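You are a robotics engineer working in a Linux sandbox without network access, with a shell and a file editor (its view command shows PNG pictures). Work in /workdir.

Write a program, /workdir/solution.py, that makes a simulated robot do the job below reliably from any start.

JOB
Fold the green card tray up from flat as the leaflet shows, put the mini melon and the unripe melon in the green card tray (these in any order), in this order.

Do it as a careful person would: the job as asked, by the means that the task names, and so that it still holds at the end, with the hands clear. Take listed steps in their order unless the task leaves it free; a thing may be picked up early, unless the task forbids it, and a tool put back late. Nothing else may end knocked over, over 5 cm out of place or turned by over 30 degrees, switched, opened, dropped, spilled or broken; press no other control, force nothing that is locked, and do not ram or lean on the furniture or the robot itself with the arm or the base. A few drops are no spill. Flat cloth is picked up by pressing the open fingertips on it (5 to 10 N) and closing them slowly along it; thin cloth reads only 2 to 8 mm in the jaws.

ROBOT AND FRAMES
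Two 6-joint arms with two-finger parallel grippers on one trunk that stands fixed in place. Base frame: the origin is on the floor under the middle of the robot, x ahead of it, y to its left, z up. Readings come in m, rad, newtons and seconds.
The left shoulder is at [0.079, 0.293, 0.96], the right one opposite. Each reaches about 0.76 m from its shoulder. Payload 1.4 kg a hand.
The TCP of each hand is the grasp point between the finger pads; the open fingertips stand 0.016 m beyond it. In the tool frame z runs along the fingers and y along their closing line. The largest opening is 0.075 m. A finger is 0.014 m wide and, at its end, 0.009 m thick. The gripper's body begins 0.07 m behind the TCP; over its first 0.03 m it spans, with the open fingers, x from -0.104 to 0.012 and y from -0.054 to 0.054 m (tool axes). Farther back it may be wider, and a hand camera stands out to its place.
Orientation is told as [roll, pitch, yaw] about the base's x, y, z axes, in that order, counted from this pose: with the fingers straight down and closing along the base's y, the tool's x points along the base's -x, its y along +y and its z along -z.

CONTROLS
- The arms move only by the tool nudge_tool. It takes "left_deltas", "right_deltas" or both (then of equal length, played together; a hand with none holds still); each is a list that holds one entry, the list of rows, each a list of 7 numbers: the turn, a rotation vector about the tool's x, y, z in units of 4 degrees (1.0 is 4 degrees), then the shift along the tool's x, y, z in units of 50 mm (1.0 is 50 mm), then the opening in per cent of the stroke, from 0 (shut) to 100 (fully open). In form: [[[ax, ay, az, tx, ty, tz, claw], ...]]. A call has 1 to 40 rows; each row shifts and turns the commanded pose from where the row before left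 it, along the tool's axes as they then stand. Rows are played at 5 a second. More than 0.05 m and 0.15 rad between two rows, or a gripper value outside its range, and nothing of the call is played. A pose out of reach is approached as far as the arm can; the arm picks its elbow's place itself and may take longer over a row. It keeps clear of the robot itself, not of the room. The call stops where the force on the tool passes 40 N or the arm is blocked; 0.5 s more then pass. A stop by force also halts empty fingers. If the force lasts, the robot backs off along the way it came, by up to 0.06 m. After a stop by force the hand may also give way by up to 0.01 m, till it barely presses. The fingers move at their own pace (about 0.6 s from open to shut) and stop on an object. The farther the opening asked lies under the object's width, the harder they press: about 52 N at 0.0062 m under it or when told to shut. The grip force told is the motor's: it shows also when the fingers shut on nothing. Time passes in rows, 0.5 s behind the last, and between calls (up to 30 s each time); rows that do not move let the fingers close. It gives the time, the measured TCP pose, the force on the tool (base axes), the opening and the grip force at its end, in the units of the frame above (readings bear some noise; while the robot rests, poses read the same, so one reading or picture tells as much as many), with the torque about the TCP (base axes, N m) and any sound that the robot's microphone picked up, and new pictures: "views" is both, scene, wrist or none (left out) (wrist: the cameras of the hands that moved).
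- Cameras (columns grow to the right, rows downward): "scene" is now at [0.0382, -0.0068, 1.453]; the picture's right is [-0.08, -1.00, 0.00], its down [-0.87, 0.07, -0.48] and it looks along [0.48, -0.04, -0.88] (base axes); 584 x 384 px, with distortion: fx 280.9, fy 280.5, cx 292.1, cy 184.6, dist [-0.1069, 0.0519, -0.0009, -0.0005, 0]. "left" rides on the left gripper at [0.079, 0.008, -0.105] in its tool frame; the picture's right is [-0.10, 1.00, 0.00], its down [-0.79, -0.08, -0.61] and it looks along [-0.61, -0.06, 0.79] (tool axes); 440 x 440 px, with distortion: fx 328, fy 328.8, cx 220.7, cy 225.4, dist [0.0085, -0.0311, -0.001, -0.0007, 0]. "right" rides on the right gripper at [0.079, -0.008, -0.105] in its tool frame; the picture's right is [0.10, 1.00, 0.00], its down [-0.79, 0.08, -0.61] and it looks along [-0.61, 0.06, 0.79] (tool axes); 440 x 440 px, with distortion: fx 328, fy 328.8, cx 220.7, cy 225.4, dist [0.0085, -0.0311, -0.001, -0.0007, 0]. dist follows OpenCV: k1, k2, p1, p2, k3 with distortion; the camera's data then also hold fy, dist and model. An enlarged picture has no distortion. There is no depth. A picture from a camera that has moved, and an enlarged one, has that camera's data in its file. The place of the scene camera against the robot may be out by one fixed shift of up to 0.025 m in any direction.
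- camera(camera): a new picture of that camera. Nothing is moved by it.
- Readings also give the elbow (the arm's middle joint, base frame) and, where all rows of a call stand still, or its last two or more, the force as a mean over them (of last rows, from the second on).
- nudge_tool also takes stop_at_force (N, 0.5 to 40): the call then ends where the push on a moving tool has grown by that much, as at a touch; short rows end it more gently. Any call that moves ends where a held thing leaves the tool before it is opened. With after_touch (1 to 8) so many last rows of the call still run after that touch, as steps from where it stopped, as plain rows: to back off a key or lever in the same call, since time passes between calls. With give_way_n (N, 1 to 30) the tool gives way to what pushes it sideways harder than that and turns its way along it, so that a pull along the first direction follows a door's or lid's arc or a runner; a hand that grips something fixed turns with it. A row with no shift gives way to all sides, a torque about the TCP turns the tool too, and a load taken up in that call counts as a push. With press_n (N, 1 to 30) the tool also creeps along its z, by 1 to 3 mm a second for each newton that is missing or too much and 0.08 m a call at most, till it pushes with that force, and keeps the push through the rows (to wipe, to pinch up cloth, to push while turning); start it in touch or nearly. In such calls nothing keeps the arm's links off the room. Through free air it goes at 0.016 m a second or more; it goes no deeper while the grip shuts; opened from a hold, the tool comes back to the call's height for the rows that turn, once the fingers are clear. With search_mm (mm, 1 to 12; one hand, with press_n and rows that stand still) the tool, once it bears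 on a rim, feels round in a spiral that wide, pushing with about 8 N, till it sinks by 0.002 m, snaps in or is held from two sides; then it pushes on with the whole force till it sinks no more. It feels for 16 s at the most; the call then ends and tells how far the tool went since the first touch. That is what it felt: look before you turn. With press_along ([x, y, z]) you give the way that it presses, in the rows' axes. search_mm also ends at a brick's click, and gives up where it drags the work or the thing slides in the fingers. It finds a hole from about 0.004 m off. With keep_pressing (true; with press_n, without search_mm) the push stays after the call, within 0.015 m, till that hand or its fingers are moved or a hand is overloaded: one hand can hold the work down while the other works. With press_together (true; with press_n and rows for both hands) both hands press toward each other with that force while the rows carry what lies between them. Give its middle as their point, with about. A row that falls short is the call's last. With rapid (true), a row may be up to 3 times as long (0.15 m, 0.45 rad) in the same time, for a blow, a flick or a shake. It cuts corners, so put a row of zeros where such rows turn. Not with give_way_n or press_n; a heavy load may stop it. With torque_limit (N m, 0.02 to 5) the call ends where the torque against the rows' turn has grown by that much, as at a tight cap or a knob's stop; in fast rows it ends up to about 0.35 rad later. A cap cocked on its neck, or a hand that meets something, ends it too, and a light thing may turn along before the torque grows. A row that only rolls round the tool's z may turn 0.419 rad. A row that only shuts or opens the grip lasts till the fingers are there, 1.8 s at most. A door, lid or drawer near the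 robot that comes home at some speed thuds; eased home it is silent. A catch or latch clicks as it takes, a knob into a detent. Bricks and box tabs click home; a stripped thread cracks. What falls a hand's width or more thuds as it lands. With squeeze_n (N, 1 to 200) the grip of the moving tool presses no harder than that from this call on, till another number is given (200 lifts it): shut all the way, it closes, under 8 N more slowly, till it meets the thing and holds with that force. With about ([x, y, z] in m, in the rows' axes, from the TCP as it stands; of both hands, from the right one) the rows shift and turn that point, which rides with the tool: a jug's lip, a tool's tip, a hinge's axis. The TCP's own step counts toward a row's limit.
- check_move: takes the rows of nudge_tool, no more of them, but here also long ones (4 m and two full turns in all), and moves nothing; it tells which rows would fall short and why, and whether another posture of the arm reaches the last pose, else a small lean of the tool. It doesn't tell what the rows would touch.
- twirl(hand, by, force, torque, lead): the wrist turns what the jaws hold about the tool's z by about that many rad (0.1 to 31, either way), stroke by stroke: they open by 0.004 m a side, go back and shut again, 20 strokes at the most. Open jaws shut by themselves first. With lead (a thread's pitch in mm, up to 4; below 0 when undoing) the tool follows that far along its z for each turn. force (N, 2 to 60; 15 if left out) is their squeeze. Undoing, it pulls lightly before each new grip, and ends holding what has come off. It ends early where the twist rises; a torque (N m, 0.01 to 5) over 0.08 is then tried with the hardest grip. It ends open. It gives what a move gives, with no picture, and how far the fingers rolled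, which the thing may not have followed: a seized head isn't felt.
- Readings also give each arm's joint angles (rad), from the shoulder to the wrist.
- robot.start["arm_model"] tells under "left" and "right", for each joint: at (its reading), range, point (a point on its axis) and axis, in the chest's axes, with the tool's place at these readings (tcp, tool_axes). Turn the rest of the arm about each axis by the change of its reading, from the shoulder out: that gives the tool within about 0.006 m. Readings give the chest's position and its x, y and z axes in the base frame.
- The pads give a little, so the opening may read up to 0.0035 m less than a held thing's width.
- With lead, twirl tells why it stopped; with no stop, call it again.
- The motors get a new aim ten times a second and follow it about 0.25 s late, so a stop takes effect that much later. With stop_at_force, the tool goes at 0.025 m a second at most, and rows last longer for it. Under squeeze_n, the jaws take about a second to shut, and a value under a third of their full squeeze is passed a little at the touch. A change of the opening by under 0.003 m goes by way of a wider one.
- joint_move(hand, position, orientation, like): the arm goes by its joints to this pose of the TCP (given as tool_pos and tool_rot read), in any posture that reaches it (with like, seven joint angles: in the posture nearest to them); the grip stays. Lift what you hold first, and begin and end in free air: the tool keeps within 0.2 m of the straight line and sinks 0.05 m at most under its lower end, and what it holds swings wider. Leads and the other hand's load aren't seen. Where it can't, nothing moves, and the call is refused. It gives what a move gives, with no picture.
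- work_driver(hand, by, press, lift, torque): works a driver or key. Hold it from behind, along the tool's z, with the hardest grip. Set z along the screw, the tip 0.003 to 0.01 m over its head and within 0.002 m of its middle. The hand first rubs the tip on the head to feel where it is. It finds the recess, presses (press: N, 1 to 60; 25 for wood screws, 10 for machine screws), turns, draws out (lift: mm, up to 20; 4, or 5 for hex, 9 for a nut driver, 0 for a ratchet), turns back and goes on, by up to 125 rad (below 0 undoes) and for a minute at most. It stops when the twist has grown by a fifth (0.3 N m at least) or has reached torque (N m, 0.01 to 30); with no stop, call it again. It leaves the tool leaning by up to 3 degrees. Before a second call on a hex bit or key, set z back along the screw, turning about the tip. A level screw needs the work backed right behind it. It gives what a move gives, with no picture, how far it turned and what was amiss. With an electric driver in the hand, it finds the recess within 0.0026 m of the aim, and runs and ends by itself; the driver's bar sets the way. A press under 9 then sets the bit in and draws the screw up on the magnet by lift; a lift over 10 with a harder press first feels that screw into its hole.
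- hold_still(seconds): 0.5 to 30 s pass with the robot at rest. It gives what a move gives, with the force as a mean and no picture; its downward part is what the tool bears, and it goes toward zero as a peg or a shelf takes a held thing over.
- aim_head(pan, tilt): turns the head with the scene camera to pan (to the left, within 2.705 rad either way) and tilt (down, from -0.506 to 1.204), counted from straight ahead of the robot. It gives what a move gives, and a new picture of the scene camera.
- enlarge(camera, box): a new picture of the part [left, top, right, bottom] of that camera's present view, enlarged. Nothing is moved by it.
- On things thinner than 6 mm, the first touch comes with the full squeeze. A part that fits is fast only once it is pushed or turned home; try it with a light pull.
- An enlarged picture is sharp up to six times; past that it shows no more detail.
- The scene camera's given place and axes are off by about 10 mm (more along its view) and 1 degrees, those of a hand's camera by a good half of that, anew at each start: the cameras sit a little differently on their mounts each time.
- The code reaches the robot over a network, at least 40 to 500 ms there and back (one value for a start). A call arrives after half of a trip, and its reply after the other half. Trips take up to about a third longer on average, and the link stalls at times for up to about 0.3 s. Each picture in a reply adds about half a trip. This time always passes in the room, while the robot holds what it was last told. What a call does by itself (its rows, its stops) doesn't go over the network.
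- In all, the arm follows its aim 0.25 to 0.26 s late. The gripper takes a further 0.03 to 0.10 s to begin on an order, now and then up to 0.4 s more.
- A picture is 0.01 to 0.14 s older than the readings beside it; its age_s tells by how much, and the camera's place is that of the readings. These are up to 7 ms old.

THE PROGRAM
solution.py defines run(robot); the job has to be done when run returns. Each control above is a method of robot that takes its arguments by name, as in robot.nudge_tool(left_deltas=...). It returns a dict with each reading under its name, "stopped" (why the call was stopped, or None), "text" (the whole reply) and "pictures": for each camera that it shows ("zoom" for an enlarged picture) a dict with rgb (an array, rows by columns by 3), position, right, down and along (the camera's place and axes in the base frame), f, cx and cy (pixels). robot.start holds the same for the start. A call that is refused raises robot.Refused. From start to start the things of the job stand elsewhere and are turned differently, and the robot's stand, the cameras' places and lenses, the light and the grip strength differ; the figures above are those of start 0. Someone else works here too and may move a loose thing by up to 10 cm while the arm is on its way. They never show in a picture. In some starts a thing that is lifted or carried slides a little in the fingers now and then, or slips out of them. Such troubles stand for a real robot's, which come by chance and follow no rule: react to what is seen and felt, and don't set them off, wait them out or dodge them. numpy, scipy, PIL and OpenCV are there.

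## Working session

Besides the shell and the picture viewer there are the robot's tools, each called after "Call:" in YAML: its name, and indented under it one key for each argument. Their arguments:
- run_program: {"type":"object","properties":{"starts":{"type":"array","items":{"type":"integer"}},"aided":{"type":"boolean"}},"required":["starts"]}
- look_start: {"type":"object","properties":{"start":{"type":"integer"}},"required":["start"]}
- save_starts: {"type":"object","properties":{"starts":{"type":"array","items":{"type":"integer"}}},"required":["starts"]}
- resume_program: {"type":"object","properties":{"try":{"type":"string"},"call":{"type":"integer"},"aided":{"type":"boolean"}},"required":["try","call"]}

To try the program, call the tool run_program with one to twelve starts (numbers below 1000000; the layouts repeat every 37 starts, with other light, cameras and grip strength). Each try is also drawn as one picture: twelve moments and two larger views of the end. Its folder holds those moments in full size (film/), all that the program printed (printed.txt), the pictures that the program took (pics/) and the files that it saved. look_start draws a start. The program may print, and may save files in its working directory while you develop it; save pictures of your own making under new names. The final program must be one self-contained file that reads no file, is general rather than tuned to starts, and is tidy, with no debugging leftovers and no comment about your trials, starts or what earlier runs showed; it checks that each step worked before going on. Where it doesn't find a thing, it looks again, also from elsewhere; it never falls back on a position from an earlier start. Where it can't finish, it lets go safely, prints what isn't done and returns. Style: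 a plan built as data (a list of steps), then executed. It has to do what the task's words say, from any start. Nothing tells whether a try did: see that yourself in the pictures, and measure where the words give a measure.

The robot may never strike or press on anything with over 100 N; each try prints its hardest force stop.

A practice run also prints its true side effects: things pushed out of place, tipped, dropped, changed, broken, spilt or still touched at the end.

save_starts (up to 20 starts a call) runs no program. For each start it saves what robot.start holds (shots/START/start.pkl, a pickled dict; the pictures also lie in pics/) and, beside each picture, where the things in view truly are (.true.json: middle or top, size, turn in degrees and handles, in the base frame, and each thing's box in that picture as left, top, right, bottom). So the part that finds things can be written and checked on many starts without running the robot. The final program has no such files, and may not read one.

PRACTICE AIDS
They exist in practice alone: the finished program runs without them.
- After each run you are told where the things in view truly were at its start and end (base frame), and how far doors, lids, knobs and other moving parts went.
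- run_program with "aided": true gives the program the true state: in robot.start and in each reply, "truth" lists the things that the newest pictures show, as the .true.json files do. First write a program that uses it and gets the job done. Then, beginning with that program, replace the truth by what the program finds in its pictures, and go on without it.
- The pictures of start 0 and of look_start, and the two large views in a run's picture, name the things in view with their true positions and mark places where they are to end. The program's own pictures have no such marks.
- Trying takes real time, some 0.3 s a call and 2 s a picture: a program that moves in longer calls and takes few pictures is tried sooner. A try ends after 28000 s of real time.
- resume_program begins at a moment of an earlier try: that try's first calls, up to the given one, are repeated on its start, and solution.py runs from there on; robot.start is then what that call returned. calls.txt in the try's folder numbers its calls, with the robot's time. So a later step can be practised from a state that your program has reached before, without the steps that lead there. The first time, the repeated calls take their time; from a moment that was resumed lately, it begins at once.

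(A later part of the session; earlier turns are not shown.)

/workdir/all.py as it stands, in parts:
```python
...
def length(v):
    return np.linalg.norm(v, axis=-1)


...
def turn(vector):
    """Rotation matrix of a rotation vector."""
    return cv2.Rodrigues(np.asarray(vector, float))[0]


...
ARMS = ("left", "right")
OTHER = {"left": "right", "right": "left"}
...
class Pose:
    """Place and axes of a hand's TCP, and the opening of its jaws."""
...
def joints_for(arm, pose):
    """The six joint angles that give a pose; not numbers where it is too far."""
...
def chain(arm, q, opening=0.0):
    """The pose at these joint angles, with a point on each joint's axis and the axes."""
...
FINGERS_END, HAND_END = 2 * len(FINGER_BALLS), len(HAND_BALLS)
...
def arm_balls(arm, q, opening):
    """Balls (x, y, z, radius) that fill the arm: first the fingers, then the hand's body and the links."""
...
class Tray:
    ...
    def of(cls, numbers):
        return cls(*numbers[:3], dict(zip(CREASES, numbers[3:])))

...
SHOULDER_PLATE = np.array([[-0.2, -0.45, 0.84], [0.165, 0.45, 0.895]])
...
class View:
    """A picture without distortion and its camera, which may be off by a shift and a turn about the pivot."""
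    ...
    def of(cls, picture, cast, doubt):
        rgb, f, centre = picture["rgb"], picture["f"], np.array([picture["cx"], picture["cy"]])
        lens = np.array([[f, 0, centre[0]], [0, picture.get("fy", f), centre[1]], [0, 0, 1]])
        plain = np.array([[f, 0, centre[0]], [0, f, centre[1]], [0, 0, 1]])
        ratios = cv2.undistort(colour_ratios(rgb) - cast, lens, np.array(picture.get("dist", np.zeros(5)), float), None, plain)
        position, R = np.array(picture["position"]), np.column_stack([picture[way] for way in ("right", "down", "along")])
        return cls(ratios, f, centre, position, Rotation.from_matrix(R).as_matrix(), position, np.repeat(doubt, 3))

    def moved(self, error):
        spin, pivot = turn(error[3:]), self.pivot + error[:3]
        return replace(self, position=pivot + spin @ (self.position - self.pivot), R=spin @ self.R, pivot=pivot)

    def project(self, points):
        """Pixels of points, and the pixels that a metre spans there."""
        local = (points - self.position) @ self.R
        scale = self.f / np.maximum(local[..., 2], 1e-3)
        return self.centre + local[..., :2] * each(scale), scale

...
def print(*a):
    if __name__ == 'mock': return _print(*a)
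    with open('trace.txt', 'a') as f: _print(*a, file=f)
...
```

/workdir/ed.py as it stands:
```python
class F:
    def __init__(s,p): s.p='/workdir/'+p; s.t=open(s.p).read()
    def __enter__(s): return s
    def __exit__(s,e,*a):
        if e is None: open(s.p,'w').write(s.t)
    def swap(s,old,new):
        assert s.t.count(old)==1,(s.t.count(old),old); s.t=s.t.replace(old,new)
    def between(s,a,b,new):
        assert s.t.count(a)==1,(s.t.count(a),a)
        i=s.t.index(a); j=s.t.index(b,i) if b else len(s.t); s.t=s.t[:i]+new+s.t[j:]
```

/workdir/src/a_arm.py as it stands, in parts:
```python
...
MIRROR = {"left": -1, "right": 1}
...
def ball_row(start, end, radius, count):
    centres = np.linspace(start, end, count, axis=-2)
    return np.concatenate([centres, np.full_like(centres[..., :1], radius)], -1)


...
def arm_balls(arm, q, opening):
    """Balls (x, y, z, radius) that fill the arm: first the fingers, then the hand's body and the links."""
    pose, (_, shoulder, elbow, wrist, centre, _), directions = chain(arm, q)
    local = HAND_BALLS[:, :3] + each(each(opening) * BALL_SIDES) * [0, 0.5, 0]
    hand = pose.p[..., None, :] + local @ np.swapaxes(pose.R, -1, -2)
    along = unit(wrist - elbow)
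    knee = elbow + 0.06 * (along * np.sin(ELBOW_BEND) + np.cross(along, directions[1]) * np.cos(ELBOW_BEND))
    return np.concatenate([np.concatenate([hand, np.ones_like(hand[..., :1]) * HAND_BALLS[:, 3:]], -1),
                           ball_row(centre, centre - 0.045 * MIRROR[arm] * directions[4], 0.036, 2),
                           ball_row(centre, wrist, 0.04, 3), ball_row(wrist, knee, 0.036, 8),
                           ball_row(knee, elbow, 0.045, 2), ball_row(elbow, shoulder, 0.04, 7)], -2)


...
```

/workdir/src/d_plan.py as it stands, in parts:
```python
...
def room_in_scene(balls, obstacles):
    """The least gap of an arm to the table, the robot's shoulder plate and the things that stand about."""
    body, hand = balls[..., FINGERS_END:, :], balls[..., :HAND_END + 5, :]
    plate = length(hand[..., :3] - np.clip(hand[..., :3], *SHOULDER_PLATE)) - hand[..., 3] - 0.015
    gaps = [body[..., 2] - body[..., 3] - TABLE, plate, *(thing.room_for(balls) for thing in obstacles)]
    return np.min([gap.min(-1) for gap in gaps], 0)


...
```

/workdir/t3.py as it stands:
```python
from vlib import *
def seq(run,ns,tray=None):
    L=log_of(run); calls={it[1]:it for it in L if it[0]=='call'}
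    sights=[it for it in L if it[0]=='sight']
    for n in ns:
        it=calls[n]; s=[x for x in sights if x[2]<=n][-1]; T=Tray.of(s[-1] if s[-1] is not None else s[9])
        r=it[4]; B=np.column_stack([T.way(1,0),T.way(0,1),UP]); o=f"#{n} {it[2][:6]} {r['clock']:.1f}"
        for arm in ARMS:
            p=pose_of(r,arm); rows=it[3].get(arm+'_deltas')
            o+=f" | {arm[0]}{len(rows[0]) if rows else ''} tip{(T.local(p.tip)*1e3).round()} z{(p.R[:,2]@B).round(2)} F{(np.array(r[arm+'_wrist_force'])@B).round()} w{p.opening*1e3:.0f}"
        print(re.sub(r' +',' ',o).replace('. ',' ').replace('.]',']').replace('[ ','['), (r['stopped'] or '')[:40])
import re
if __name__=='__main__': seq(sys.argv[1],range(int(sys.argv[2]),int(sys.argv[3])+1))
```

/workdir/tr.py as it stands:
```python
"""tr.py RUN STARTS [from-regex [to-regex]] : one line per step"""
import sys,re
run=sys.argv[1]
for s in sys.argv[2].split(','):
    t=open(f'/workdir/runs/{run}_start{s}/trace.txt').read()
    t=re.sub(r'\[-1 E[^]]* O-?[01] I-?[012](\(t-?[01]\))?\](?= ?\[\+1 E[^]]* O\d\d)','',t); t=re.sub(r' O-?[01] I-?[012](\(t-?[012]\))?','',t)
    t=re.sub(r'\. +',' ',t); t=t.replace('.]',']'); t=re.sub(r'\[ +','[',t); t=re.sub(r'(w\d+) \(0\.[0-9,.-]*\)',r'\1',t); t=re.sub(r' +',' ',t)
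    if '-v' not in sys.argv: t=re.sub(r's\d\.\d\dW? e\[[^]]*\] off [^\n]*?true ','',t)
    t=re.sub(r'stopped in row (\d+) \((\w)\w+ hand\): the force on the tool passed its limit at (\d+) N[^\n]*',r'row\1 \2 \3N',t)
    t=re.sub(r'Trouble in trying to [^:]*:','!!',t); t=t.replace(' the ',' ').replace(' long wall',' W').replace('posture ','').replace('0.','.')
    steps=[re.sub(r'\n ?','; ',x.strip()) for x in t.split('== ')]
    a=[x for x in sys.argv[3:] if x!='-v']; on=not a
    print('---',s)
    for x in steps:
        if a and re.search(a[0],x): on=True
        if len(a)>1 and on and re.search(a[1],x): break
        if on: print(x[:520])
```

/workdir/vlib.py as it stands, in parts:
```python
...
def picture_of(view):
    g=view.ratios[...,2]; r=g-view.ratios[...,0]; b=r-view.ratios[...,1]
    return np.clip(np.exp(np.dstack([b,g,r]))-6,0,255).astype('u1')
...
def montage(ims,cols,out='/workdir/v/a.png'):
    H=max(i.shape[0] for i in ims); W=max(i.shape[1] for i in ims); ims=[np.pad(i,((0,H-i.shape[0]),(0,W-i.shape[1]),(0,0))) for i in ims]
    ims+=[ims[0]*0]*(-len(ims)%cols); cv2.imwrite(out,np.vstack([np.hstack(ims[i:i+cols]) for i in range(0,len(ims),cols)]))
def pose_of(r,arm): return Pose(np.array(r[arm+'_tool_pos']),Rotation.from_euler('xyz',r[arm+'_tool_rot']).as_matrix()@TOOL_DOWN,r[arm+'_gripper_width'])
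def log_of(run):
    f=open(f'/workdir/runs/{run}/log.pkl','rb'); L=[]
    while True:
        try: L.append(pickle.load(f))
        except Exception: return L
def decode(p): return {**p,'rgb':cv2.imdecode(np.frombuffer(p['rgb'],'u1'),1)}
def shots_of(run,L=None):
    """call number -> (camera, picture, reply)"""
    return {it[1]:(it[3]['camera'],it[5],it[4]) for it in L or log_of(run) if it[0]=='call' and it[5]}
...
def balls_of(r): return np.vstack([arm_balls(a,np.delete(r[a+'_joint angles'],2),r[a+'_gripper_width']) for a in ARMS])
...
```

```bash
cd /workdir; python3 t3.py 049_start1 83 90 | cut -c1-190; cat > t4.py <<'E'
from vlib import *
def name(i):
    if i<FINGERS_END: return 'finger'
    j=i-FINGERS_END
    for n,c in (('body',15),('stalk',4),('cam',1),('neck',3),('motor5',2),('wrist',3),('fore',8),('knee',2),('upper',7)):
        if j<c: return f'{n}{j}'
        j-=c
def near(r):
    a,b=(arm_balls(x,np.delete(r[x+'_joint angles'],2),r[x+'_gripper_width']) for x in ARMS)
    d=length(a[:,None,:3]-b[None,:,:3])-a[:,None,3]-b[None,:,3]; i,j=np.unravel_index(d.argmin(),d.shape)
    o=f'gap {d.min()*1e3:.0f} L.{name(i)} R.{name(j)}'
    for x,B in zip('LR',(a,b)):
        p=length(B[:,:3]-np.clip(B[:,:3],*SHOULDER_PLATE))-B[:,3]; p=p[:HAND_END+13]; o+=f' {x}plate {p.min()*1e3:.0f} {name(p.argmin())}'
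    return o
if __name__=='__main__':
  for s in [0,1,3,5,6,11,16,19,29,34]:
    L=log_of(f'049_start{s}'); calls=[it for it in L if it[0]=='call']
    for p,it in zip(calls,calls[1:]):
        rows=max([len(v[0]) for n,v in it[3].items() if n.endswith('_deltas')],default=0); r=it[4]
        if rows and not r['stopped'] and r['clock']-p[4]['clock']<rows*.2+.45:
            arm=[k for k in it[3] if k.endswith('_deltas')][0][:-7]; q=pose_of(r,arm)
            print(s,it[1],arm,rows,f"{r['clock']-p[4]['clock']:.1f}s",q.p,'q',np.delete(r[arm+'_joint angles'],2).round(2),near(r))
E
python3 t4.py
```

```text
#83 nudge_ 146.8 | l tip[2 22 -1] z[0.19 -0.23 -0.95] F[-8 3 26] w0 | r1 tip[3 -153 14] z[-0.25 -0.09 -0.96] F[1 -0 0] w0 
#84 nudge_ 147.9 | l tip[2 22 -1] z[0.19 -0.23 -0.95] F[-8 2 25] w0 | r2 tip[4 -152 8] z[-0.25 -0.09 -0.96] F[-1 -0 9] w0 
#85 nudge_ 148.9 | l tip[2 22 -1] z[0.19 -0.23 -0.95] F[-8 3 26] w0 | r2 tip[4 -152 7] z[-0.25 -0.09 -0.96] F[0 -0 11] w0 
#86 nudge_ 150.7 | l tip[2 23 -1] z[0.19 -0.23 -0.96] F[-8 1 26] w0 | r6 tip[7 -142 8] z[-0.25 -0.12 -0.96] F[-1 -10 6] w0 
#87 nudge_ 152.1 | l tip[6 24 5] z[0.21 -0.23 -0.95] F[0 -0 4] w0 | r13 tip[10 -141 14] z[-0.24 -0.14 -0.96] F[-2 2 0] w0 stopped in row 4 (left hand): the force 
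#88 nudge_ 153.1 | l tip[6 24 5] z[0.21 -0.23 -0.95] F[-1 -0 5] w0 | r2 tip[10 -138 14] z[-0.24 -0.12 -0.96] F[-3 1 0] w0 
#89 nudge_ 154.9 | l tip[6 24 4] z[0.21 -0.23 -0.95] F[-1 -1 5] w0 | r10 tip[8 -135 79] z[-0.25 -0.11 -0.96] F[3 -1 -0] w0 
#90 nudge_ 155.9 | l2 tip[6 24 4] z[0.21 -0.23 -0.95] F[-1 -1 5] w0 | r tip[8 -135 79] z[-0.25 -0.11 -0.96] F[1 -1 -1] w0 
1 89 right 10 1.8s [0.297 0.151 0.835] q [ 1.05  1.11  0.7   1.16  1.35 -0.44] gap 41 L.fore4 R.motor51 Lplate 256 body10 Rplate 89 body14
1 117 right 10 1.6s [0.296 0.127 0.82 ] q [ 1.06  1.16  0.66  1.26  1.43 -0.47] gap 38 L.knee1 R.wrist2 Lplate 259 body10 Rplate 85 body14
1 148 right 10 2.2s [0.3   0.111 0.847] q [ 1.03  1.01  0.84  1.22  1.42 -0.52] gap 45 L.fore4 R.motor51 Lplate 258 body10 Rplate 95 body14
1 183 right 22 4.4s [0.29  0.078 0.859] q [ 1.02  0.83  1.12  1.13  1.42 -0.6 ] gap 65 L.knee1 R.motor51 Lplate 255 body10 Rplate 68 finger
1 186 right 2 0.8s [0.29  0.078 0.859] q [ 1.02  0.83  1.12  1.13  1.42 -0.6 ] gap 65 L.knee1 R.motor51 Lplate 255 body10 Rplate 68 finger
6 74 right 4 0.8s [0.304 0.1   0.833] q [ 1.02  1.    0.91  1.19  1.42 -0.66] gap 51 L.knee1 R.wrist2 Lplate 255 body10 Rplate 75 finger
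6 105 right 17 1.5s [0.295 0.101 0.908] q [ 1.04  0.92  0.76  1.38  1.42 -0.65] gap 45 L.fore4 R.motor51 Lplate 261 body10 Rplate 106 finger
6 125 right 4 0.9s [0.305 0.099 0.834] q [ 1.02  1.    0.92  1.19  1.41 -0.67] gap 52 L.fore4 R.motor51 Lplate 256 body10 Rplate 76 finger
6 152 right 10 2.0s [0.291 0.098 0.844] q [ 1.04  0.94  0.98  1.18  1.41 -0.64] gap 51 L.knee1 R.wrist2 Lplate 255 body10 Rplate 83 body10
6 156 right 17 1.5s [0.293 0.099 0.911] q [ 1.04  0.9   0.79  1.37  1.42 -0.65] gap 46 L.fore4 R.motor51 Lplate 260 body10 Rplate 105 finger
6 175 right 4 0.8s [0.305 0.099 0.834] q [ 1.02  0.99  0.92  1.18  1.42 -0.66] gap 51 L.fore4 R.motor51 Lplate 254 body10 Rplate 75 finger
6 195 right 4 0.9s [0.304 0.1   0.834] q [ 1.02  1.    0.91  1.19  1.42 -0.66] gap 51 L.knee1 R.wrist2 Lplate 255 body10 Rplate 74 finger
19 110 right 27 4.4s [0.28  0.069 0.864] q [ 1.    0.62  1.47  0.82  1.43 -0.15] gap 66 L.cam0 R.finger Lplate 240 body14 Rplate 61 finger
19 116 right 19 2.1s [0.28  0.069 0.982] q [ 0.99  0.59  1.04  1.27  1.43 -0.16] gap 54 L.knee1 R.body10 Lplate 244 body14 Rplate 105 finger
19 132 right 28 5.1s [0.279 0.077 0.856] q [ 1.    0.65  1.44  0.81  1.43 -0.13] gap 64 L.cam0 R.finger Lplate 240 body14 Rplate 59 finger
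19 138 right 21 1.6s [0.28  0.077 0.937] q [ 1.    0.61  1.19  1.11  1.43 -0.14] gap 53 L.fore5 R.motor51 Lplate 243 body14 Rplate 77 finger
19 141 right 16 0.9s [0.28  0.077 0.937] q [ 1.    0.61  1.19  1.11  1.43 -0.14] gap 54 L.fore5 R.motor51 Lplate 243 body14 Rplate 77 finger
19 147 right 16 1.0s [0.279 0.077 0.937] q [ 1.    0.61  1.19  1.11  1.43 -0.14] gap 54 L.fore5 R.motor51 Lplate 244 body14 Rplate 78 finger
19 152 right 16 1.2s [0.28  0.077 0.959] q [ 1.    0.61  1.1   1.19  1.43 -0.14] gap 51 L.fore5 R.motor51 Lplate 251 body14 Rplate 89 finger
19 155 right 16 0.9s [0.28  0.078 0.962] q [ 1.    0.61  1.09  1.2   1.43 -0.14] gap 50 L.fore5 R.motor51 Lplate 251 body14 Rplate 91 finger
19 161 right 14 0.9s [0.281 0.079 0.965] q [ 1.    0.61  1.07  1.21  1.43 -0.14] gap 49 L.fore5 R.motor51 Lplate 251 body14 Rplate 93 finger
34 106 right 5 1.4s [0.383 0.134 0.911] q [ 1.12  0.96  0.82  1.2   1.93 -1.79] gap 48 L.knee1 R.motor51 Lplate 234 body10 Rplate 96 body10
34 302 right 31 5.8s [0.412 0.096 0.814] q [0.82 1.34 0.33 1.33 1.67 0.76] gap 49 L.body5 R.finger Lplate 175 body4 Rplate 128 cam0
34 307 right 6 1.3s [0.409 0.081 0.846] q [0.81 1.29 0.3  1.44 1.68 0.75] gap 76 L.body5 R.finger Lplate 175 body4 Rplate 131 cam0
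```

```bash
cd /workdir; cat > t5.py <<'E'
from t4 import *
import collections
def cls(i):
    n=name(i); return n.rstrip('0123456789')
ok=collections.defaultdict(list)
runs=sys.argv[1:] 
for run in runs:
    L=log_of(run); calls=[it for it in L if it[0]=='call']
    for p,it in zip(calls,calls[1:]):
        if it[2]!='nudge_tool' or 'press_n' in it[3]: continue
        arm=[k for k in it[3] if k.endswith('_deltas')][0][:-7]; rows=np.array(it[3][arm+'_deltas'][0]); r=it[4]
        if r['stopped'] or np.linalg.norm(p[4][arm+'_wrist_force'])>5: continue
        P=pose_of(p[4],arm); Q=[]
        for row in rows:
            P=Pose(P.p+P.R@row[3:6]*.05,P.R@turn(row[:3]*np.radians(4)),row[6]/100*.075); Q.append((joints_for(arm,P),P.opening))
        other=arm_balls(OTHER[arm],np.delete(r[OTHER[arm]+'_joint angles'],2),r[OTHER[arm]+'_gripper_width'])
        G=[]
        for q,o in Q:
            if np.isnan(q).any(): G.append((np.nan,'','')); continue
            a=arm_balls(arm,q,o); d=length(a[:,None,:3]-other[None,:,:3])-a[:,None,3]-other[None,:,3]; i,j=np.unravel_index(d.argmin(),d.shape)
            G.append((d.min()*1e3,cls(i),cls(j)))
        dt=r['clock']-p[4]['clock']
        if dt<len(rows)*.2+.45:
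            here=pose_of(r,arm).p; k=int(np.argmin([length(chain(arm,q)[0].p-here) if not np.isnan(q).any() else 9 for q,_ in Q]))
            print(run[4:],it[1],f'near row {k}/{len(Q)} t-row {(dt-.6)/.2:.0f}',' '.join(f'{g[0]:.0f}{g[1][:2]}-{g[2][:2]}' for g in G[max(k-1,0):k+4]))
        else:
            for g in G:
                if g[0]<70: ok[tuple(sorted(g[1:]))].append(g[0])
for k,v in sorted(ok.items()): print(k,len(v),np.sort(v)[:6].round())
E
python3 t5.py 049_start{0,1,3,5,6,11,16,19,29,34}
```

```text
start1 89 near row 4/10 t-row 6 47wr-kn 43mo-fo 36mo-fo 30mo-fo 23mo-fo
start1 117 near row 3/10 t-row 5 46wr-kn 41wr-kn 36wr-kn 33wr-kn 34wr-kn
start1 183 near row 16/22 t-row 19 68mo-kn 62mo-kn 56mo-kn 52mo-kn 46mo-fo
start1 186 near row 0/2 t-row 1 58mo-kn 53mo-kn
start6 105 near row 3/17 t-row 4 53mo-kn 43mo-fo 48mo-fo 69mo-fo 88fi-ca
start6 125 near row 0/4 t-row 2 45mo-fo 39mo-fo 34mo-fo 27mo-fo
start6 152 near row 5/10 t-row 7 54wr-kn 49mo-kn 41mo-kn 35mo-kn 29mo-kn
start6 156 near row 3/17 t-row 4 53mo-kn 43mo-fo 48mo-fo 70mo-fo 88fi-ca
start6 175 near row 0/4 t-row 1 44mo-fo 38mo-fo 33mo-fo 27mo-fo
start19 110 near row 15/27 t-row 19 70mo-kn 66fi-ca 65fi-ca 61mo-kn 61fi-bo
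start19 116 near row 5/19 t-row 7 55mo-fo 54mo-fo 50bo-kn 60fi-ca 69fi-ca
start19 132 near row 18/28 t-row 23 68fi-ca 64mo-kn 60mo-kn 58mo-kn 56mo-kn
start19 138 near row 2/21 t-row 5 46fi-bo 56mo-fo 52mo-fo 49mo-fo 47mo-fo
start19 141 near row 0/16 t-row 2 50mo-fo 47mo-fo 46mo-fo 44bo-kn
start19 147 near row 0/16 t-row 2 51mo-fo 49mo-fo 47mo-fo 46bo-kn
start19 152 near row 1/16 t-row 3 53mo-fo 49mo-fo 46mo-fo 46mo-fo 41fi-ca
start19 155 near row 0/16 t-row 1 48mo-fo 47mo-fo 42bo-kn 39bo-kn
start34 302 near row 23/31 t-row 26 52fi-bo 52fi-bo nan- nan- nan-
('body', 'body') 324 [27. 28. 29. 30. 30. 31.]
('body', 'cam') 115 [30. 30. 31. 32. 35. 38.]
('body', 'finger') 167 [35. 35. 36. 37. 37. 38.]
('body', 'fore') 13 [59. 59. 60. 61. 62. 63.]
('body', 'knee') 1 [70.]
('body', 'motor') 14 [37. 38. 40. 45. 46. 46.]
('body', 'wrist') 19 [57. 57. 57. 58. 59. 59.]
('cam', 'cam') 25 [47. 47. 50. 50. 51. 55.]
('cam', 'finger') 22 [21. 39. 41. 43. 55. 56.]
('cam', 'motor') 99 [33. 34. 35. 38. 40. 41.]
('cam', 'wrist') 5 [40. 43. 65. 69. 69.]
('finger', 'finger') 6 [57. 59. 61. 63. 66. 68.]
('finger', 'fore') 10 [50. 50. 52. 53. 55. 58.]
('finger', 'motor') 5 [62. 66. 67. 67. 68.]
('finger', 'wrist') 33 [49. 51. 55. 57. 57. 58.]
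('fore', 'motor') 71 [30. 35. 36. 39. 40. 42.]
('fore', 'wrist') 1 [59.]
('knee', 'motor') 17 [34. 39. 41. 47. 47. 48.]
('knee', 'wrist') 86 [29. 30. 31. 31. 36. 36.]
('motor', 'upper') 1 [44.]
('motor', 'wrist') 5 [45. 49. 49. 49. 49.]
('upper', 'wrist') 18 [53. 53. 54. 55. 56. 58.]
```

```bash
cd /workdir; cat > t6.py <<'E'
from t4 import *
ims=[]
for run,n in (('049_start19',141),('049_start6',156),('049_start1',183),('049_start6',125)):
    L=log_of(run); S=shots_of(run,L); cal=[it for it in L if it[0]=='calibrate'][0]
    k=min((m for m in S if S[m][0]=='scene' and m>=n),default=None)
    cam,p,r=S[k]; pic=decode(p); v=View.of(pic,np.zeros(3,'f4'),(.02,.02)).moved(cal[2])
    im=cv2.resize(picture_of(v),None,fx=1.2,fy=1.2); B=balls_of(r); px,sc=v.project(B[:,:3]); im2=im.copy()
    for i,(c,s,b) in enumerate(zip(px,sc,B)):
        if i%(len(B)//2)>=HAND_END-3: cv2.circle(im2,tuple((c*1.2).astype(int)),int(b[3]*s*1.2),(0,255,255),1)
    ims.append(im2); print(run,k,near(r),im.shape)
montage(ims,2)
E
python3 t6.py
```

```text
049_start19 145 gap 54 L.fore5 R.motor51 Lplate 243 body14 Rplate 77 finger (462, 701, 3)
049_start6 163 gap 509 L.knee0 R.knee0 Lplate 219 finger Rplate 241 finger (462, 701, 3)
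049_start1 195 gap 509 L.knee0 R.knee0 Lplate 219 finger Rplate 241 finger (462, 701, 3)
049_start6 134 gap 509 L.knee0 R.knee0 Lplate 217 finger Rplate 240 finger (462, 701, 3)
```

View /workdir/v/a.png

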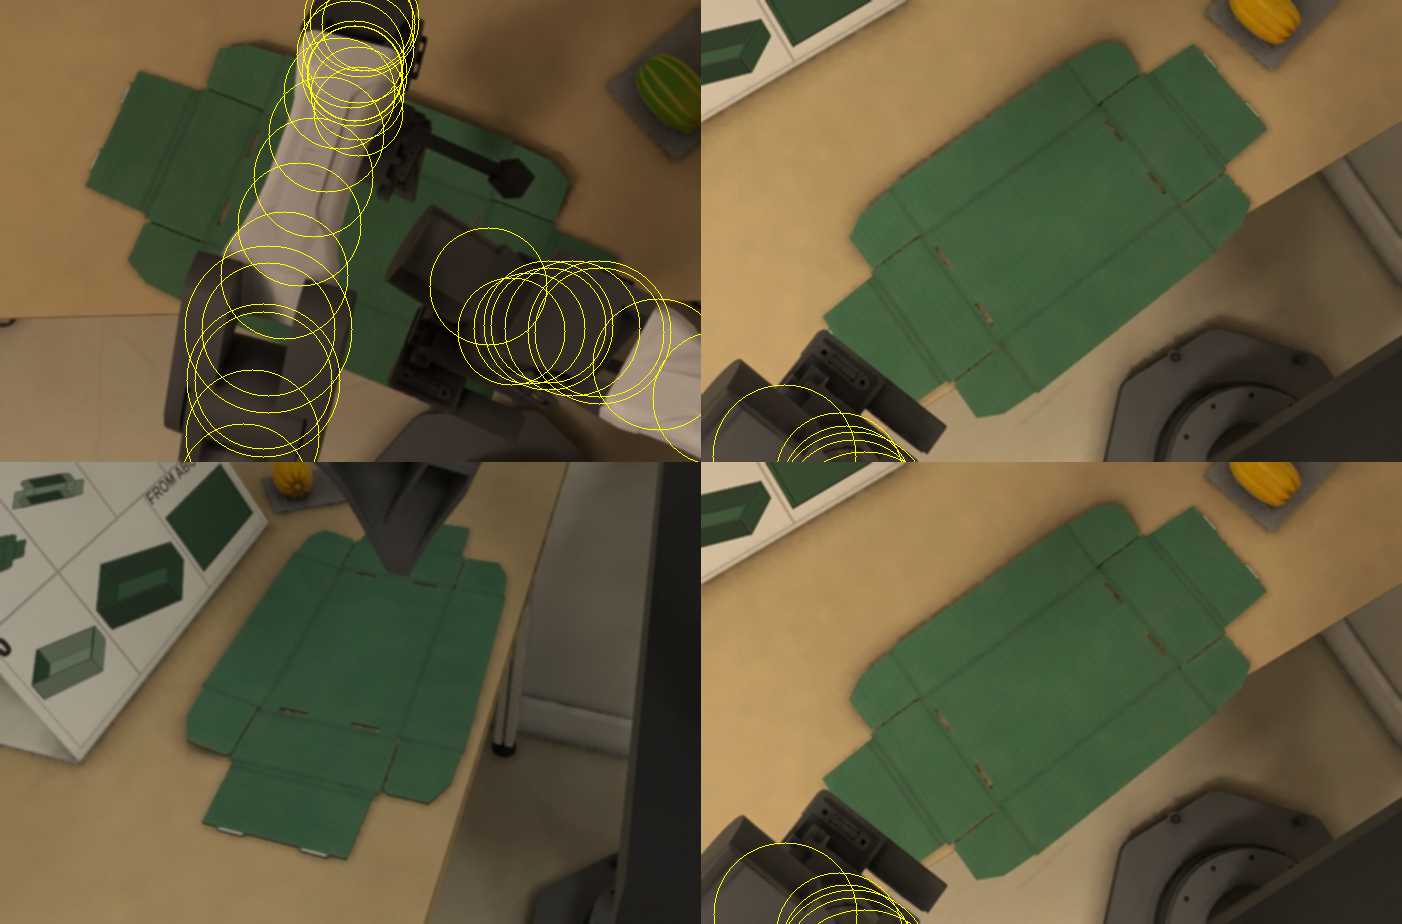

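```bash
cd /workdir; python3 - <<'E'
from ed import F
with F('src/a_arm.py') as f:
    f.swap("ball_row(centre, centre - 0.045 * MIRROR[arm] * directions[4], 0.036, 2),","ball_row(centre, centre - 0.072 * MIRROR[arm] * directions[4], 0.036, 3),")
    f.swap("ball_row(knee, elbow, 0.045, 2)","ball_row(knee, elbow, 0.049, 2)")
with F('src/d_plan.py') as f:
    f.swap("HAND_END + 5","HAND_END + 6")
E
sed -i "s/('motor5',2)/('motor5',3)/" t4.py; python3 t5.py 049_start{0,1,3,5,6,11,16,19,29,34} | grep -v "finger'\|^('cam', 'cam"; ls runs | tail -30 | tr '\n' ' '
```

```text
start1 89 near row 4/10 t-row 6 31mo-fo 22mo-fo 14mo-fo 7mo-fo 0mo-fo
start1 117 near row 3/10 t-row 5 42wr-kn 37wr-kn 32wr-kn 24mo-fo 16mo-fo
start1 183 near row 16/22 t-row 19 45mo-fo 40mo-fo 36mo-fo 29mo-fo 22mo-fo
start1 186 near row 0/2 t-row 1 36mo-fo 30mo-fo
start6 105 near row 3/17 t-row 4 35mo-fo 20mo-fo 23mo-fo 45mo-fo 80mo-fo
start6 125 near row 0/4 t-row 2 23mo-fo 16mo-fo 9mo-fo 4mo-fo
start6 152 near row 5/10 t-row 7 39mo-fo 32mo-fo 25mo-kn 17mo-kn 10mo-kn
start6 156 near row 3/17 t-row 4 35mo-fo 20mo-fo 23mo-fo 45mo-fo 81mo-fo
start6 175 near row 0/4 t-row 1 23mo-fo 15mo-fo 9mo-fo 4mo-fo
start19 110 near row 15/27 t-row 19 45mo-fo 47mo-fo 43mo-fo 39mo-kn 47mo-fo
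start19 116 near row 5/19 t-row 7 30mo-fo 29mo-fo 31mo-fo 60fi-ca 69fi-ca
start19 132 near row 18/28 t-row 23 46mo-kn 41mo-kn 37mo-kn 36mo-kn 33mo-kn
start19 138 near row 2/21 t-row 5 38mo-fo 29mo-fo 26mo-fo 23mo-fo 21mo-fo
start19 141 near row 0/16 t-row 2 24mo-fo 22mo-fo 20mo-fo 22mo-fo
start19 147 near row 0/16 t-row 2 25mo-fo 23mo-fo 21mo-fo 22mo-fo
start19 152 near row 1/16 t-row 3 26mo-fo 24mo-fo 21mo-fo 21mo-fo 41fi-ca
start19 155 near row 0/16 t-row 1 23mo-fo 22mo-fo 23mo-fo 26mo-fo
start34 302 near row 23/31 t-row 26 52fi-bo 52fi-bo nan- nan- nan-
('body', 'body') 163 [31. 31. 32. 32. 33. 35.]
('body', 'cam') 105 [30. 30. 31. 32. 35. 38.]
('body', 'fore') 2 [63. 66.]
('body', 'motor') 172 [25. 27. 28. 31. 32. 33.]
('body', 'wrist') 8 [58. 59. 61. 61. 62. 64.]
('cam', 'motor') 131 [15. 19. 22. 23. 24. 26.]
('cam', 'wrist') 5 [40. 43. 65. 69. 69.]
('fore', 'motor') 229 [ 8.  9. 13. 16. 16. 18.]
('knee', 'motor') 16 [16. 23. 23. 24. 27. 42.]
('knee', 'wrist') 67 [25. 26. 27. 27. 32. 33.]
('motor', 'motor') 77 [18. 21. 24. 26. 27. 30.]
('motor', 'wrist') 73 [ 6.  9.  9.  9. 10. 17.]
041_start95 042_start58 042_start95 043_start58 043_start95 044_start58 044_start95 045_start58 046_start58 047_start58 048_start0 048_start11 048_start14 048_start16 048_start17 048_start18 048_start29 048_start34 048_start5 048_start6 049_start0 049_start1 049_start11 049_start16 049_start19 049_start29 049_start3 049_start34 049_start5 049_start6 
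```

```bash
cd /workdir; python3 tr.py 049 0,1,3,5,6,11,16,19,29,34 | grep "fold .* W" | sed -E 's/aim [lr] e\[[^]]*\]; //g; s/ e\[[^]]*\]$//; s/\(\.[0-9,.-]*\)//g; s/^#[0-9]+ [0-9]+s //' | grep -v STOP | cut -c1-230;  python3 tr.py 049 3,5,34,6,19 | grep "drag\|Stopped\|!!" | sed -E 's/aim [lr] e\[[^]]*\]; //g' | cut -c1-250
```

```text
fold near W; hold [-47 22] r at [32 -128 7] z(-.20,.08) x-179; pushed r [33 -39 29] F[4 -7 22] w0 W146,14 [-1 E-23,0] [+1 E-23,0]; SEE r  W92,14 [-1 E-34,0] [+1 E-33,0]
fold far W; hold [81 -30] l at [-1 131 1] z x-91; pushed l [-2 36 24] F[-3 5 17] w0 W92,143 [-1 E-34,-15] [+1 E-33,-15]; SEE l  W92,87 [-1 E-34,-12] [+1 E-33,-12]
fold near W; hold [-48 23] r at [37 -125 9] z(-.37,.07) x-178; pushed r [35 -115 34] F[5 -18 17] w0 W33,16 ; SEE r  W33,16
fold near W; hold [-47 24] r at [36 -121 21] z(-.37,.07) x-178; pushed r [41 -86 19] F[2 -14 5] w0 W17,16 ; SEE r  W35,16
fold near W; hold [80 24] r at [-2 -118 22] z x149; pushed r [-1 -30 30] F[-1 -5 24] w0 W148,18 [-1 E-31,0] [+1 E-31,1]; SEE r  W93,18 [-1 E-36,0] [+1 E-36,1]
fold far W; hold [44 -27] l at [-34 129 4] z x-117; pushed l [-36 53 18] F[-0 10 9] w0 W93,136 [-1 E-36,-4] [+1 E-36,-4]; SEE l  W93,81 [-1 E-36,-1] [+1 E-36,-1]
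fold near W; hold [-85 23] r at [1 -124 8] z(-.20,.08) x-179; pushed r [3 -32 30] F[4 -6 20] w0 W144,15 [-1 E-19,0] [+1 E-19,0]; SEE r  W89,15 [-1 E-21,0] [+1 E-21,0]
fold far W; hold [-2 -26] l at [-68 127 -4] z x-92; pushed l [-74 34 14] F[-12 10 26] w0 W89,151 [-1 E-21,-38] [+1 E-21,-38]; SEE l  W89,93 [-1 E-21,-37] [+1 E-21,-37]
fold near W; hold [44 22] r at [100 -128 8] z(-.37,.07) x-178; pushed r [99 -37 31] F[10 -8 30] w0 W143,15 [-1 E-17,0] [+1 E-11,0]; SEE r  W85,15 [-1 E-7,0] [+1 E2,0]
fold far W; hold [83 -26] l at [38 130 1] z x-92; pushed l [36 34 29] F[-7 8 21] w0 W85,146 [-1 E-7,-24] [+1 E1,-24]; SEE l  W85,89 [-1 E-7,-23] [+1 E1,-23]
fold near W; hold [83 23] r at [35 -124 4] z x-2; pushed r [34 -24 45] F[-6 1 12] w0 W142,14 [-1 E-15,0] [+1 E-15,0]; SHORT call 106 1.4s for 5 rows; SEE r  W84,14 [-1 E-6,0] [+1 E-6,0]
fold far W; hold [83 -28] l at [2 132 2] z x-92; pushed l [1 39 25] F[-4 6 15] w0 W84,140 [-1 E-6,-11] [+1 E-6,-11]; SEE l  W84,84 [-1 E-6,-2] [+1 E-6,-2]
#23 drag to (.362,.184,-50) W; SEE l (.377,.187,-50) W0,0 e[-3 1 2]
#106 drag to (.349,.216,-80) W; SEE l (.348,.217,-80) W92,14 [-1 E-34,0] [+1 E-33,0] e[1 -1 6]
#146 drag to (.372,.190,-78) W; SEE l (.372,.193,-78) W92,86 [-1 E-34,-12] [+1 E-33,-12] e[0 -4 3]
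#230 drag to (.354,.196,-83) W; SEE l (.373,.195,-85) W89,72 [-1 E92,87] [+1 E96,-12] e[2 -1 5]
#367 727s roll inner wall of right end over; hold [-82 -0] r at [195 -3 95] z(-.00,.17) x-90; pushed r [107 -2 34] F[5 -5 3] w32 W88,88 [+1 E90,90 O89 I150(t98)]; STOP #375 row4 l 40N; !! right hand was stopped: row4 l 40N; SEE l (.376,.198,-86) W87,
#386 759s roll inner wall of right end over; hold [-80 -1] r at [116 -0 71] z(.00,.17) x-90; STOP #399 row30 r 42N; !! right hand was stopped: row30 r 42N; SEE l (.376,.198,-86) W88,87 [+1 E89,89 O52 I111(t53)] e[0 -3 -1]
#410 802s roll inner wall of right end over; hold [-82 -2] r at [115 -1 72] z(.00,.17) x-90; STOP #423 row31 r 41N; !! right hand was stopped: row31 r 41N; SEE l (.376,.198,-86) W89,87 [+1 E100,94 O52 I111(t53)] e[0 -3 -1]
#434 845s roll inner wall of right end over; hold [-79 -2] r at [115 -1 72] z(.00,.17) x-90; STOP #447 row30 r 43N; !! right hand was stopped: row30 r 43N; SEE l (.376,.198,-86) W90,87 [+1 E100,94 O52 I111(t53)] e[0 -2 -1]; Stopped: could not roll in
#106 drag to (.293,.134,-12) W; SEE l (.299,.138,-12) W34,16 e[2 0 0]
#122 284s fold near W; STOP #129 row4 l 46N; hold [-0 25] r at [72 -120 19] z(-.20,.08) x-179; STOP #136 row24 r 42N; !! right hand was stopped: row24 r 42N; SEE l (.306,.160,2) W34,18 [+1 E0,4] e[-2 2 1]
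#149 drag to (.366,.070,2) W34; SEE l (.357,.077,0) W36,18 e[-2 -2 2]
#203 493s turn in near ear of left end; !! arms cannot reach that part of tray; SEE l (.356,.076,0) W93,81 [-1 E-36,-1] [+1 E-36,-1] e[0 0 0]
#213 520s turn in near ear of left end; !! arms cannot reach that part of tray; SEE l (.356,.076,0) W93,81 [-1 E-36,-1] [+1 E-36,-1] e[0 0 0]
#218 537s turn in near ear of left end; !! arms cannot reach that part of tray; SEE l (.356,.076,0) W93,81 [-1 E-36,-1] [+1 E-36,-1] e[0 0 0]
#223 554s turn in near ear of left end; !! arms cannot reach that part of tray; SEE l (.356,.076,0) W93,81 [-1 E-36,-1] [+1 E-36,-1] e[0 0 0]; Stopped: could not turn in near ear of left end Not done: turn ears in; close right end; close left end; pu
#71 drag to (.385,.192,-13) W; SEE l (.372,.217,-14) W16,14 e[-2 1 2]
#110 drag to (.402,.186,-74) W; !! right hand did not get where it was sent; SEE l (.371,.215,-14) W84,14 [-1 E-6,0] [+1 E-6,0] e[-1 0 1]
#121 drag to (.401,.185,-74) W; SEE l (.403,.189,-73) W84,14 [-1 E-6,0] [+1 E-6,0] e[1 1 0]
#204 drag to (.396,.193,-90) W; SEE l (.403,.197,-86) W85,75 [-1 E90,95] [+1 E92,-1] e[3 3 4]
#296 661s roll inner wall of right end over; hold [-81 -2] r at [195 5 89] z(-.00,.17) x-90; SHORT call 302 5.8s for 31 rows; pushed r [102 6 58] F[-3 3 2] w54 W86,85 [+1 E92,90 O88 I116(t91)]; pinched r [110 6 60] F[-6 5 4] w10 W86,86 [+1 E90,90 O89
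#358 756s roll inner wall of right end over; hold [-82 -0] r at [116 5 85] z(.00,.32) x-90; pushed r [99 5 33] F[-5 5 1] w30 W85,85 [+1 E89,89 O88 I154(t64)]; pinched r [108 5 33] F[-6 5 -0] w8 W85,84 [+1 E90,90 O90 I180(t67)]; SEE r (.403,.199,-87) 
#23 drag to (.423,.151,-82) W; SEE l (.439,.159,-83) W0,0 e[1 -0 3]
#59 129s lift near W; !! joint_move was refused: it found no way there; nothing moved; SHORT call 74 .8s for 4 rows; SEE l (.440,.159,-83) W0,15 e[-2 3 3]
#83 183s lift near W; hold [0 23] r at [25 -132 0] z(-.13,-.10) x-1; !! right hand did not get down to its place; SHORT call 105 1.5s for 17 rows; SEE l (.440,.159,-83) W0,15 e[-3 3 3]
#113 230s lift near W; !! right hand did not get where it was sent; SHORT call 125 .9s for 4 rows; SEE l (.440,.158,-83) W0,15 e[-3 3 3]
#134 269s lift near W; hold [-0 23] r at [25 -132 0] z(-.13,-.10) x-1; !! right hand did not get down to its place; SHORT call 152 2.0s for 10 rows; SHORT call 156 1.5s for 17 rows; SEE l (.439,.158,-83) W0,15 e[-3 3 3]
#163 317s lift near W; !! right hand did not get where it was sent; SHORT call 175 .8s for 4 rows; SEE l (.439,.158,-83) W0,15 e[-3 3 3]
#184 356s lift near W; !! joint_move was refused: it found no way there; nothing moved; SHORT call 195 .9s for 4 rows; SEE l (.439,.157,-83) W0,15 e[-3 3 3]; Stopped: could not lift near W Not done: raise Ws; turn ears in; close right end; close left
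#23 drag to (.427,.169,-112) ; SEE l (.462,.200,-112) W0,0 e[-6 -4 3]
#36 drag to (.432,.140,-112) ; SEE l (.442,.153,-112) W0,0 e[-5 -3 2]
#72 drag to (.442,.123,-112) ; SEE l (.443,.130,-111) W0,15 e[3 0 4]
#89 drag to (.413,.190,-111) ; SEE l (.425,.188,-113) W0,15 e[3 1 1]
#102 218s lift near W; SHORT call 110 4.4s for 27 rows; !! right hand did not get where it was sent; SHORT call 116 2.1s for 19 rows; SEE l (.424,.188,-113) W0,15 e[-5 -1 0]
#124 259s lift near W; SHORT call 132 5.1s for 28 rows; !! right hand did not get where it was sent; SHORT call 138 1.6s for 21 rows; SHORT call 141 .9s for 16 rows; SEE l (.424,.187,-113) W0,15 e[-2 -5 1]
#145 288s lift near W; SHORT call 147 1.0s for 16 rows; !! right hand did not get where it was sent; SHORT call 152 1.2s for 16 rows; SHORT call 155 .9s for 16 rows; SEE l (.424,.187,-113) W0,15 e[-2 -3 2]
#159 301s lift near W; SHORT call 161 .9s for 14 rows; !! right hand did not get where it was sent; SEE l (.424,.187,-113) W0,15 e[-2 -3 2]
#170 309s lift near W; !! joint_move was refused: it found no way there; nothing moved; SEE l (.424,.187,-113) W0,15 e[-2 -4 2]
#180 316s lift near W; !! joint_move was refused: it found no way there; nothing moved; SEE l (.424,.187,-113) W0,15 e[-2 -3 2]; Stopped: could not lift near W Not done: raise Ws; turn ears in; close right end; close left end; put melons in tray.
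```

```bash
cd /workdir; cat mock.py; cat ed.py; cat mk.sh
```

```text
"""Kinematic smoke test: python3 mock.py START [-v].  Strokes are assumed to work, the eyes are faked (-e: real eyes on the start pictures)."""
import os; os.environ['OMP_NUM_THREADS']=os.environ['OPENBLAS_NUM_THREADS']='1'
import sys, json, pickle, time, io, contextlib, numpy as np
G = {'__name__': 'mock'}; import types; sys.modules['mock'] = types.ModuleType('mock'); exec(compile(open('/workdir/solution.py').read(), 'solution.py', 'exec'), G); globals().update({k: v for k, v in G.items() if not k.startswith('__') and k != 'print'})
class Refused(Exception): pass
class Robot:
    Refused = Refused
    def __init__(s, N):
        s.start = pickle.load(open(f'/workdir/shots/{N}/start.pkl', 'rb')); s.clock = 0; s.calls = 0; s.N = N; s.least = 0; s.heard = ''
        s.things = {t['name'].replace('green card tray ', ''): t for c in ('scene', 'left', 'right') for t in json.load(open(f'/workdir/shots/{N}/pics/000_{c}.true.json'))['things']}
        s.P = {a: Pose(np.array(s.start[a+'_tool_pos']), Rotation.from_euler('xyz', s.start[a+'_tool_rot']).as_matrix() @ TOOL_DOWN, .075) for a in ARMS}
    def reply(s, stopped=None, **k):
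        s.calls += 1; r = dict(stopped=stopped, text='', clock=s.clock, heard=s.heard, **k); s.heard = ''
        for a, P in s.P.items():
            P = P.shifted(UP * max(0, TABLE - P.tip[2]))
            q = joints_for(a, P)
            if joint_room(q) < -0.03:
                far = 0
                while np.isnan(q).any(): P = P.shifted(-.002 * unit(P.p - ARM_BASE[a])); q = joints_for(a, P); far += 2
                print('   MOCK out of range', a, far or q.round(2))
            r.update({a+'_tool_pos': list(P.p), a+'_tool_rot': list(Rotation.from_matrix(P.R @ TOOL_DOWN).as_euler('xyz')), a+'_gripper_width': max(P.opening, s.least),
                      a+'_joint angles': list(np.insert(q, 2, 0)), a+'_wrist_force': [0, 0, 0], a+'_finger_force': 0})
        return r
    def nudge_tool(s, squeeze_n=None, **k):
        s.clock += .7
        if squeeze_n: s.least = .053 * (squeeze_n == MELON_SQUEEZE)
        for a in ARMS:
            for row in k.get(a+'_deltas', [[]])[0]:
                row = np.array(row); P = s.P[a]; s.clock += .2
                assert len(k[a+'_deltas'][0]) <= 40 and length(row[3:6]) <= 1 and length(row[:3])*np.radians(4) <= .15 and np.isfinite(row).all(), row
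                s.P[a] = P = Pose(P.p + P.R @ row[3:6]*.05, P.R @ turn(row[:3]*np.radians(4)), row[6]*.00075)
        return s.reply()
    def joint_move(s, hand, position, **k): s.clock += 1; s.P[hand] = Pose(np.array(position), s.P[hand].R, s.P[hand].opening); return s.reply()
    def hold_still(s, seconds): s.clock += seconds; return s.reply()
    def camera(s, camera): return s.reply(pictures={camera: s.start['pictures'][camera]})
    def enlarge(s, camera, box): return s.reply(pictures={'zoom': s.start['pictures'][camera]})
class MockJob(DevJob):
    def __init__(s, robot):
        DevJob.__init__(s, robot); T = robot.things; e = s.eyes
        s.true = {k: Melon(np.array(T[k]['centre']), np.radians(T[k]['yaw'])) for k in MELONS}
        if '-e' in sys.argv: return
        e.hand = e.scene = lambda *a: e.whole_scene
        e.calibrate = lambda hands: Sighting(tray_from_truth(T), np.zeros((7, 6)), 1)
        e.sight = lambda tray, *a: Sighting(tray, np.zeros((3, 6)), 1)
        G['find_leaflet'] = lambda *a: (Leaflet(*pickle.load(open('/workdir/leaf.pkl', 'rb'))[robot.N % 37]), 200)
        G['find_melons'] = lambda *a: {k: (m, 1) for k, m in s.true.items() if not (s.held and s.held.name == k)}
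    def note(s, tag, arm):
        if tag == 'pressed': s.rig.clicks += 2
        if tag.startswith('laid'): s.true[s.held.name] = Melon(s.rig.pose(arm).p + s.rig.pose(arm).R[:, 2] * s.held.short + UP * .014, np.arctan2(*s.rig.pose(arm).R[1::-1, 0]))
        DevJob.note(s, tag, arm)
    def get_set(s, step):
        stroke = step.stroke(s.tray); s.costs.append(plan_hold(step.hold(s.tray, stroke.trays), stroke, s.obstacles())[0]); return DevJob.get_set(s, step)
    costs = []
G['JOB'] = MockJob; G['pushing'] = lambda arm, pose, force: pose
def one(N):
    R = Robot(N); out = io.StringIO(); t0 = time.process_time(); MockJob.costs = []
    with contextlib.redirect_stdout(out):
        try: G['run'](R)
        except Exception: import traceback; print('Trouble', traceback.format_exc()[-700:].replace('\n', '\nTrouble '))
    text = out.getvalue(); t = tray_from_truth(R.things)
    if '-v' not in sys.argv: text = ' ; '.join(dict.fromkeys(l.replace('Trouble in trying to', '!')[:150].split('drag ')[-1] for l in text.split('\n') if any(w in l for w in ('Trouble', 'Stopped', 'MOCK', 'drag'))))
    return f"{N} {fmt(t)[:18]} {R.clock:.0f}s cpu {time.process_time()-t0:.0f} costs {' '.join(f'{c:.0f}' for c in MockJob.costs)} {text}"
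if __name__ == '__main__':
    from multiprocessing import Pool
    Ns = [int(a) for a in sys.argv[1:] if a[0] != '-'] or range(37)
    for line in Pool(2).imap(one, Ns): print(line, flush=True)
class F:
    def __init__(s,p): s.p='/workdir/'+p; s.t=open(s.p).read()
    def __enter__(s): return s
    def __exit__(s,e,*a):
        if e is None: open(s.p,'w').write(s.t)
    def swap(s,old,new):
        assert s.t.count(old)==1,(s.t.count(old),old); s.t=s.t.replace(old,new)
    def between(s,a,b,new):
        assert s.t.count(a)==1,(s.t.count(a),a)
        i=s.t.index(a); j=s.t.index(b,i) if b else len(s.t); s.t=s.t[:i]+new+s.t[j:]
#!/bin/bash
cd /workdir; cat src/*.py "$@" > solution.py; python3 -m py_compile solution.py
```

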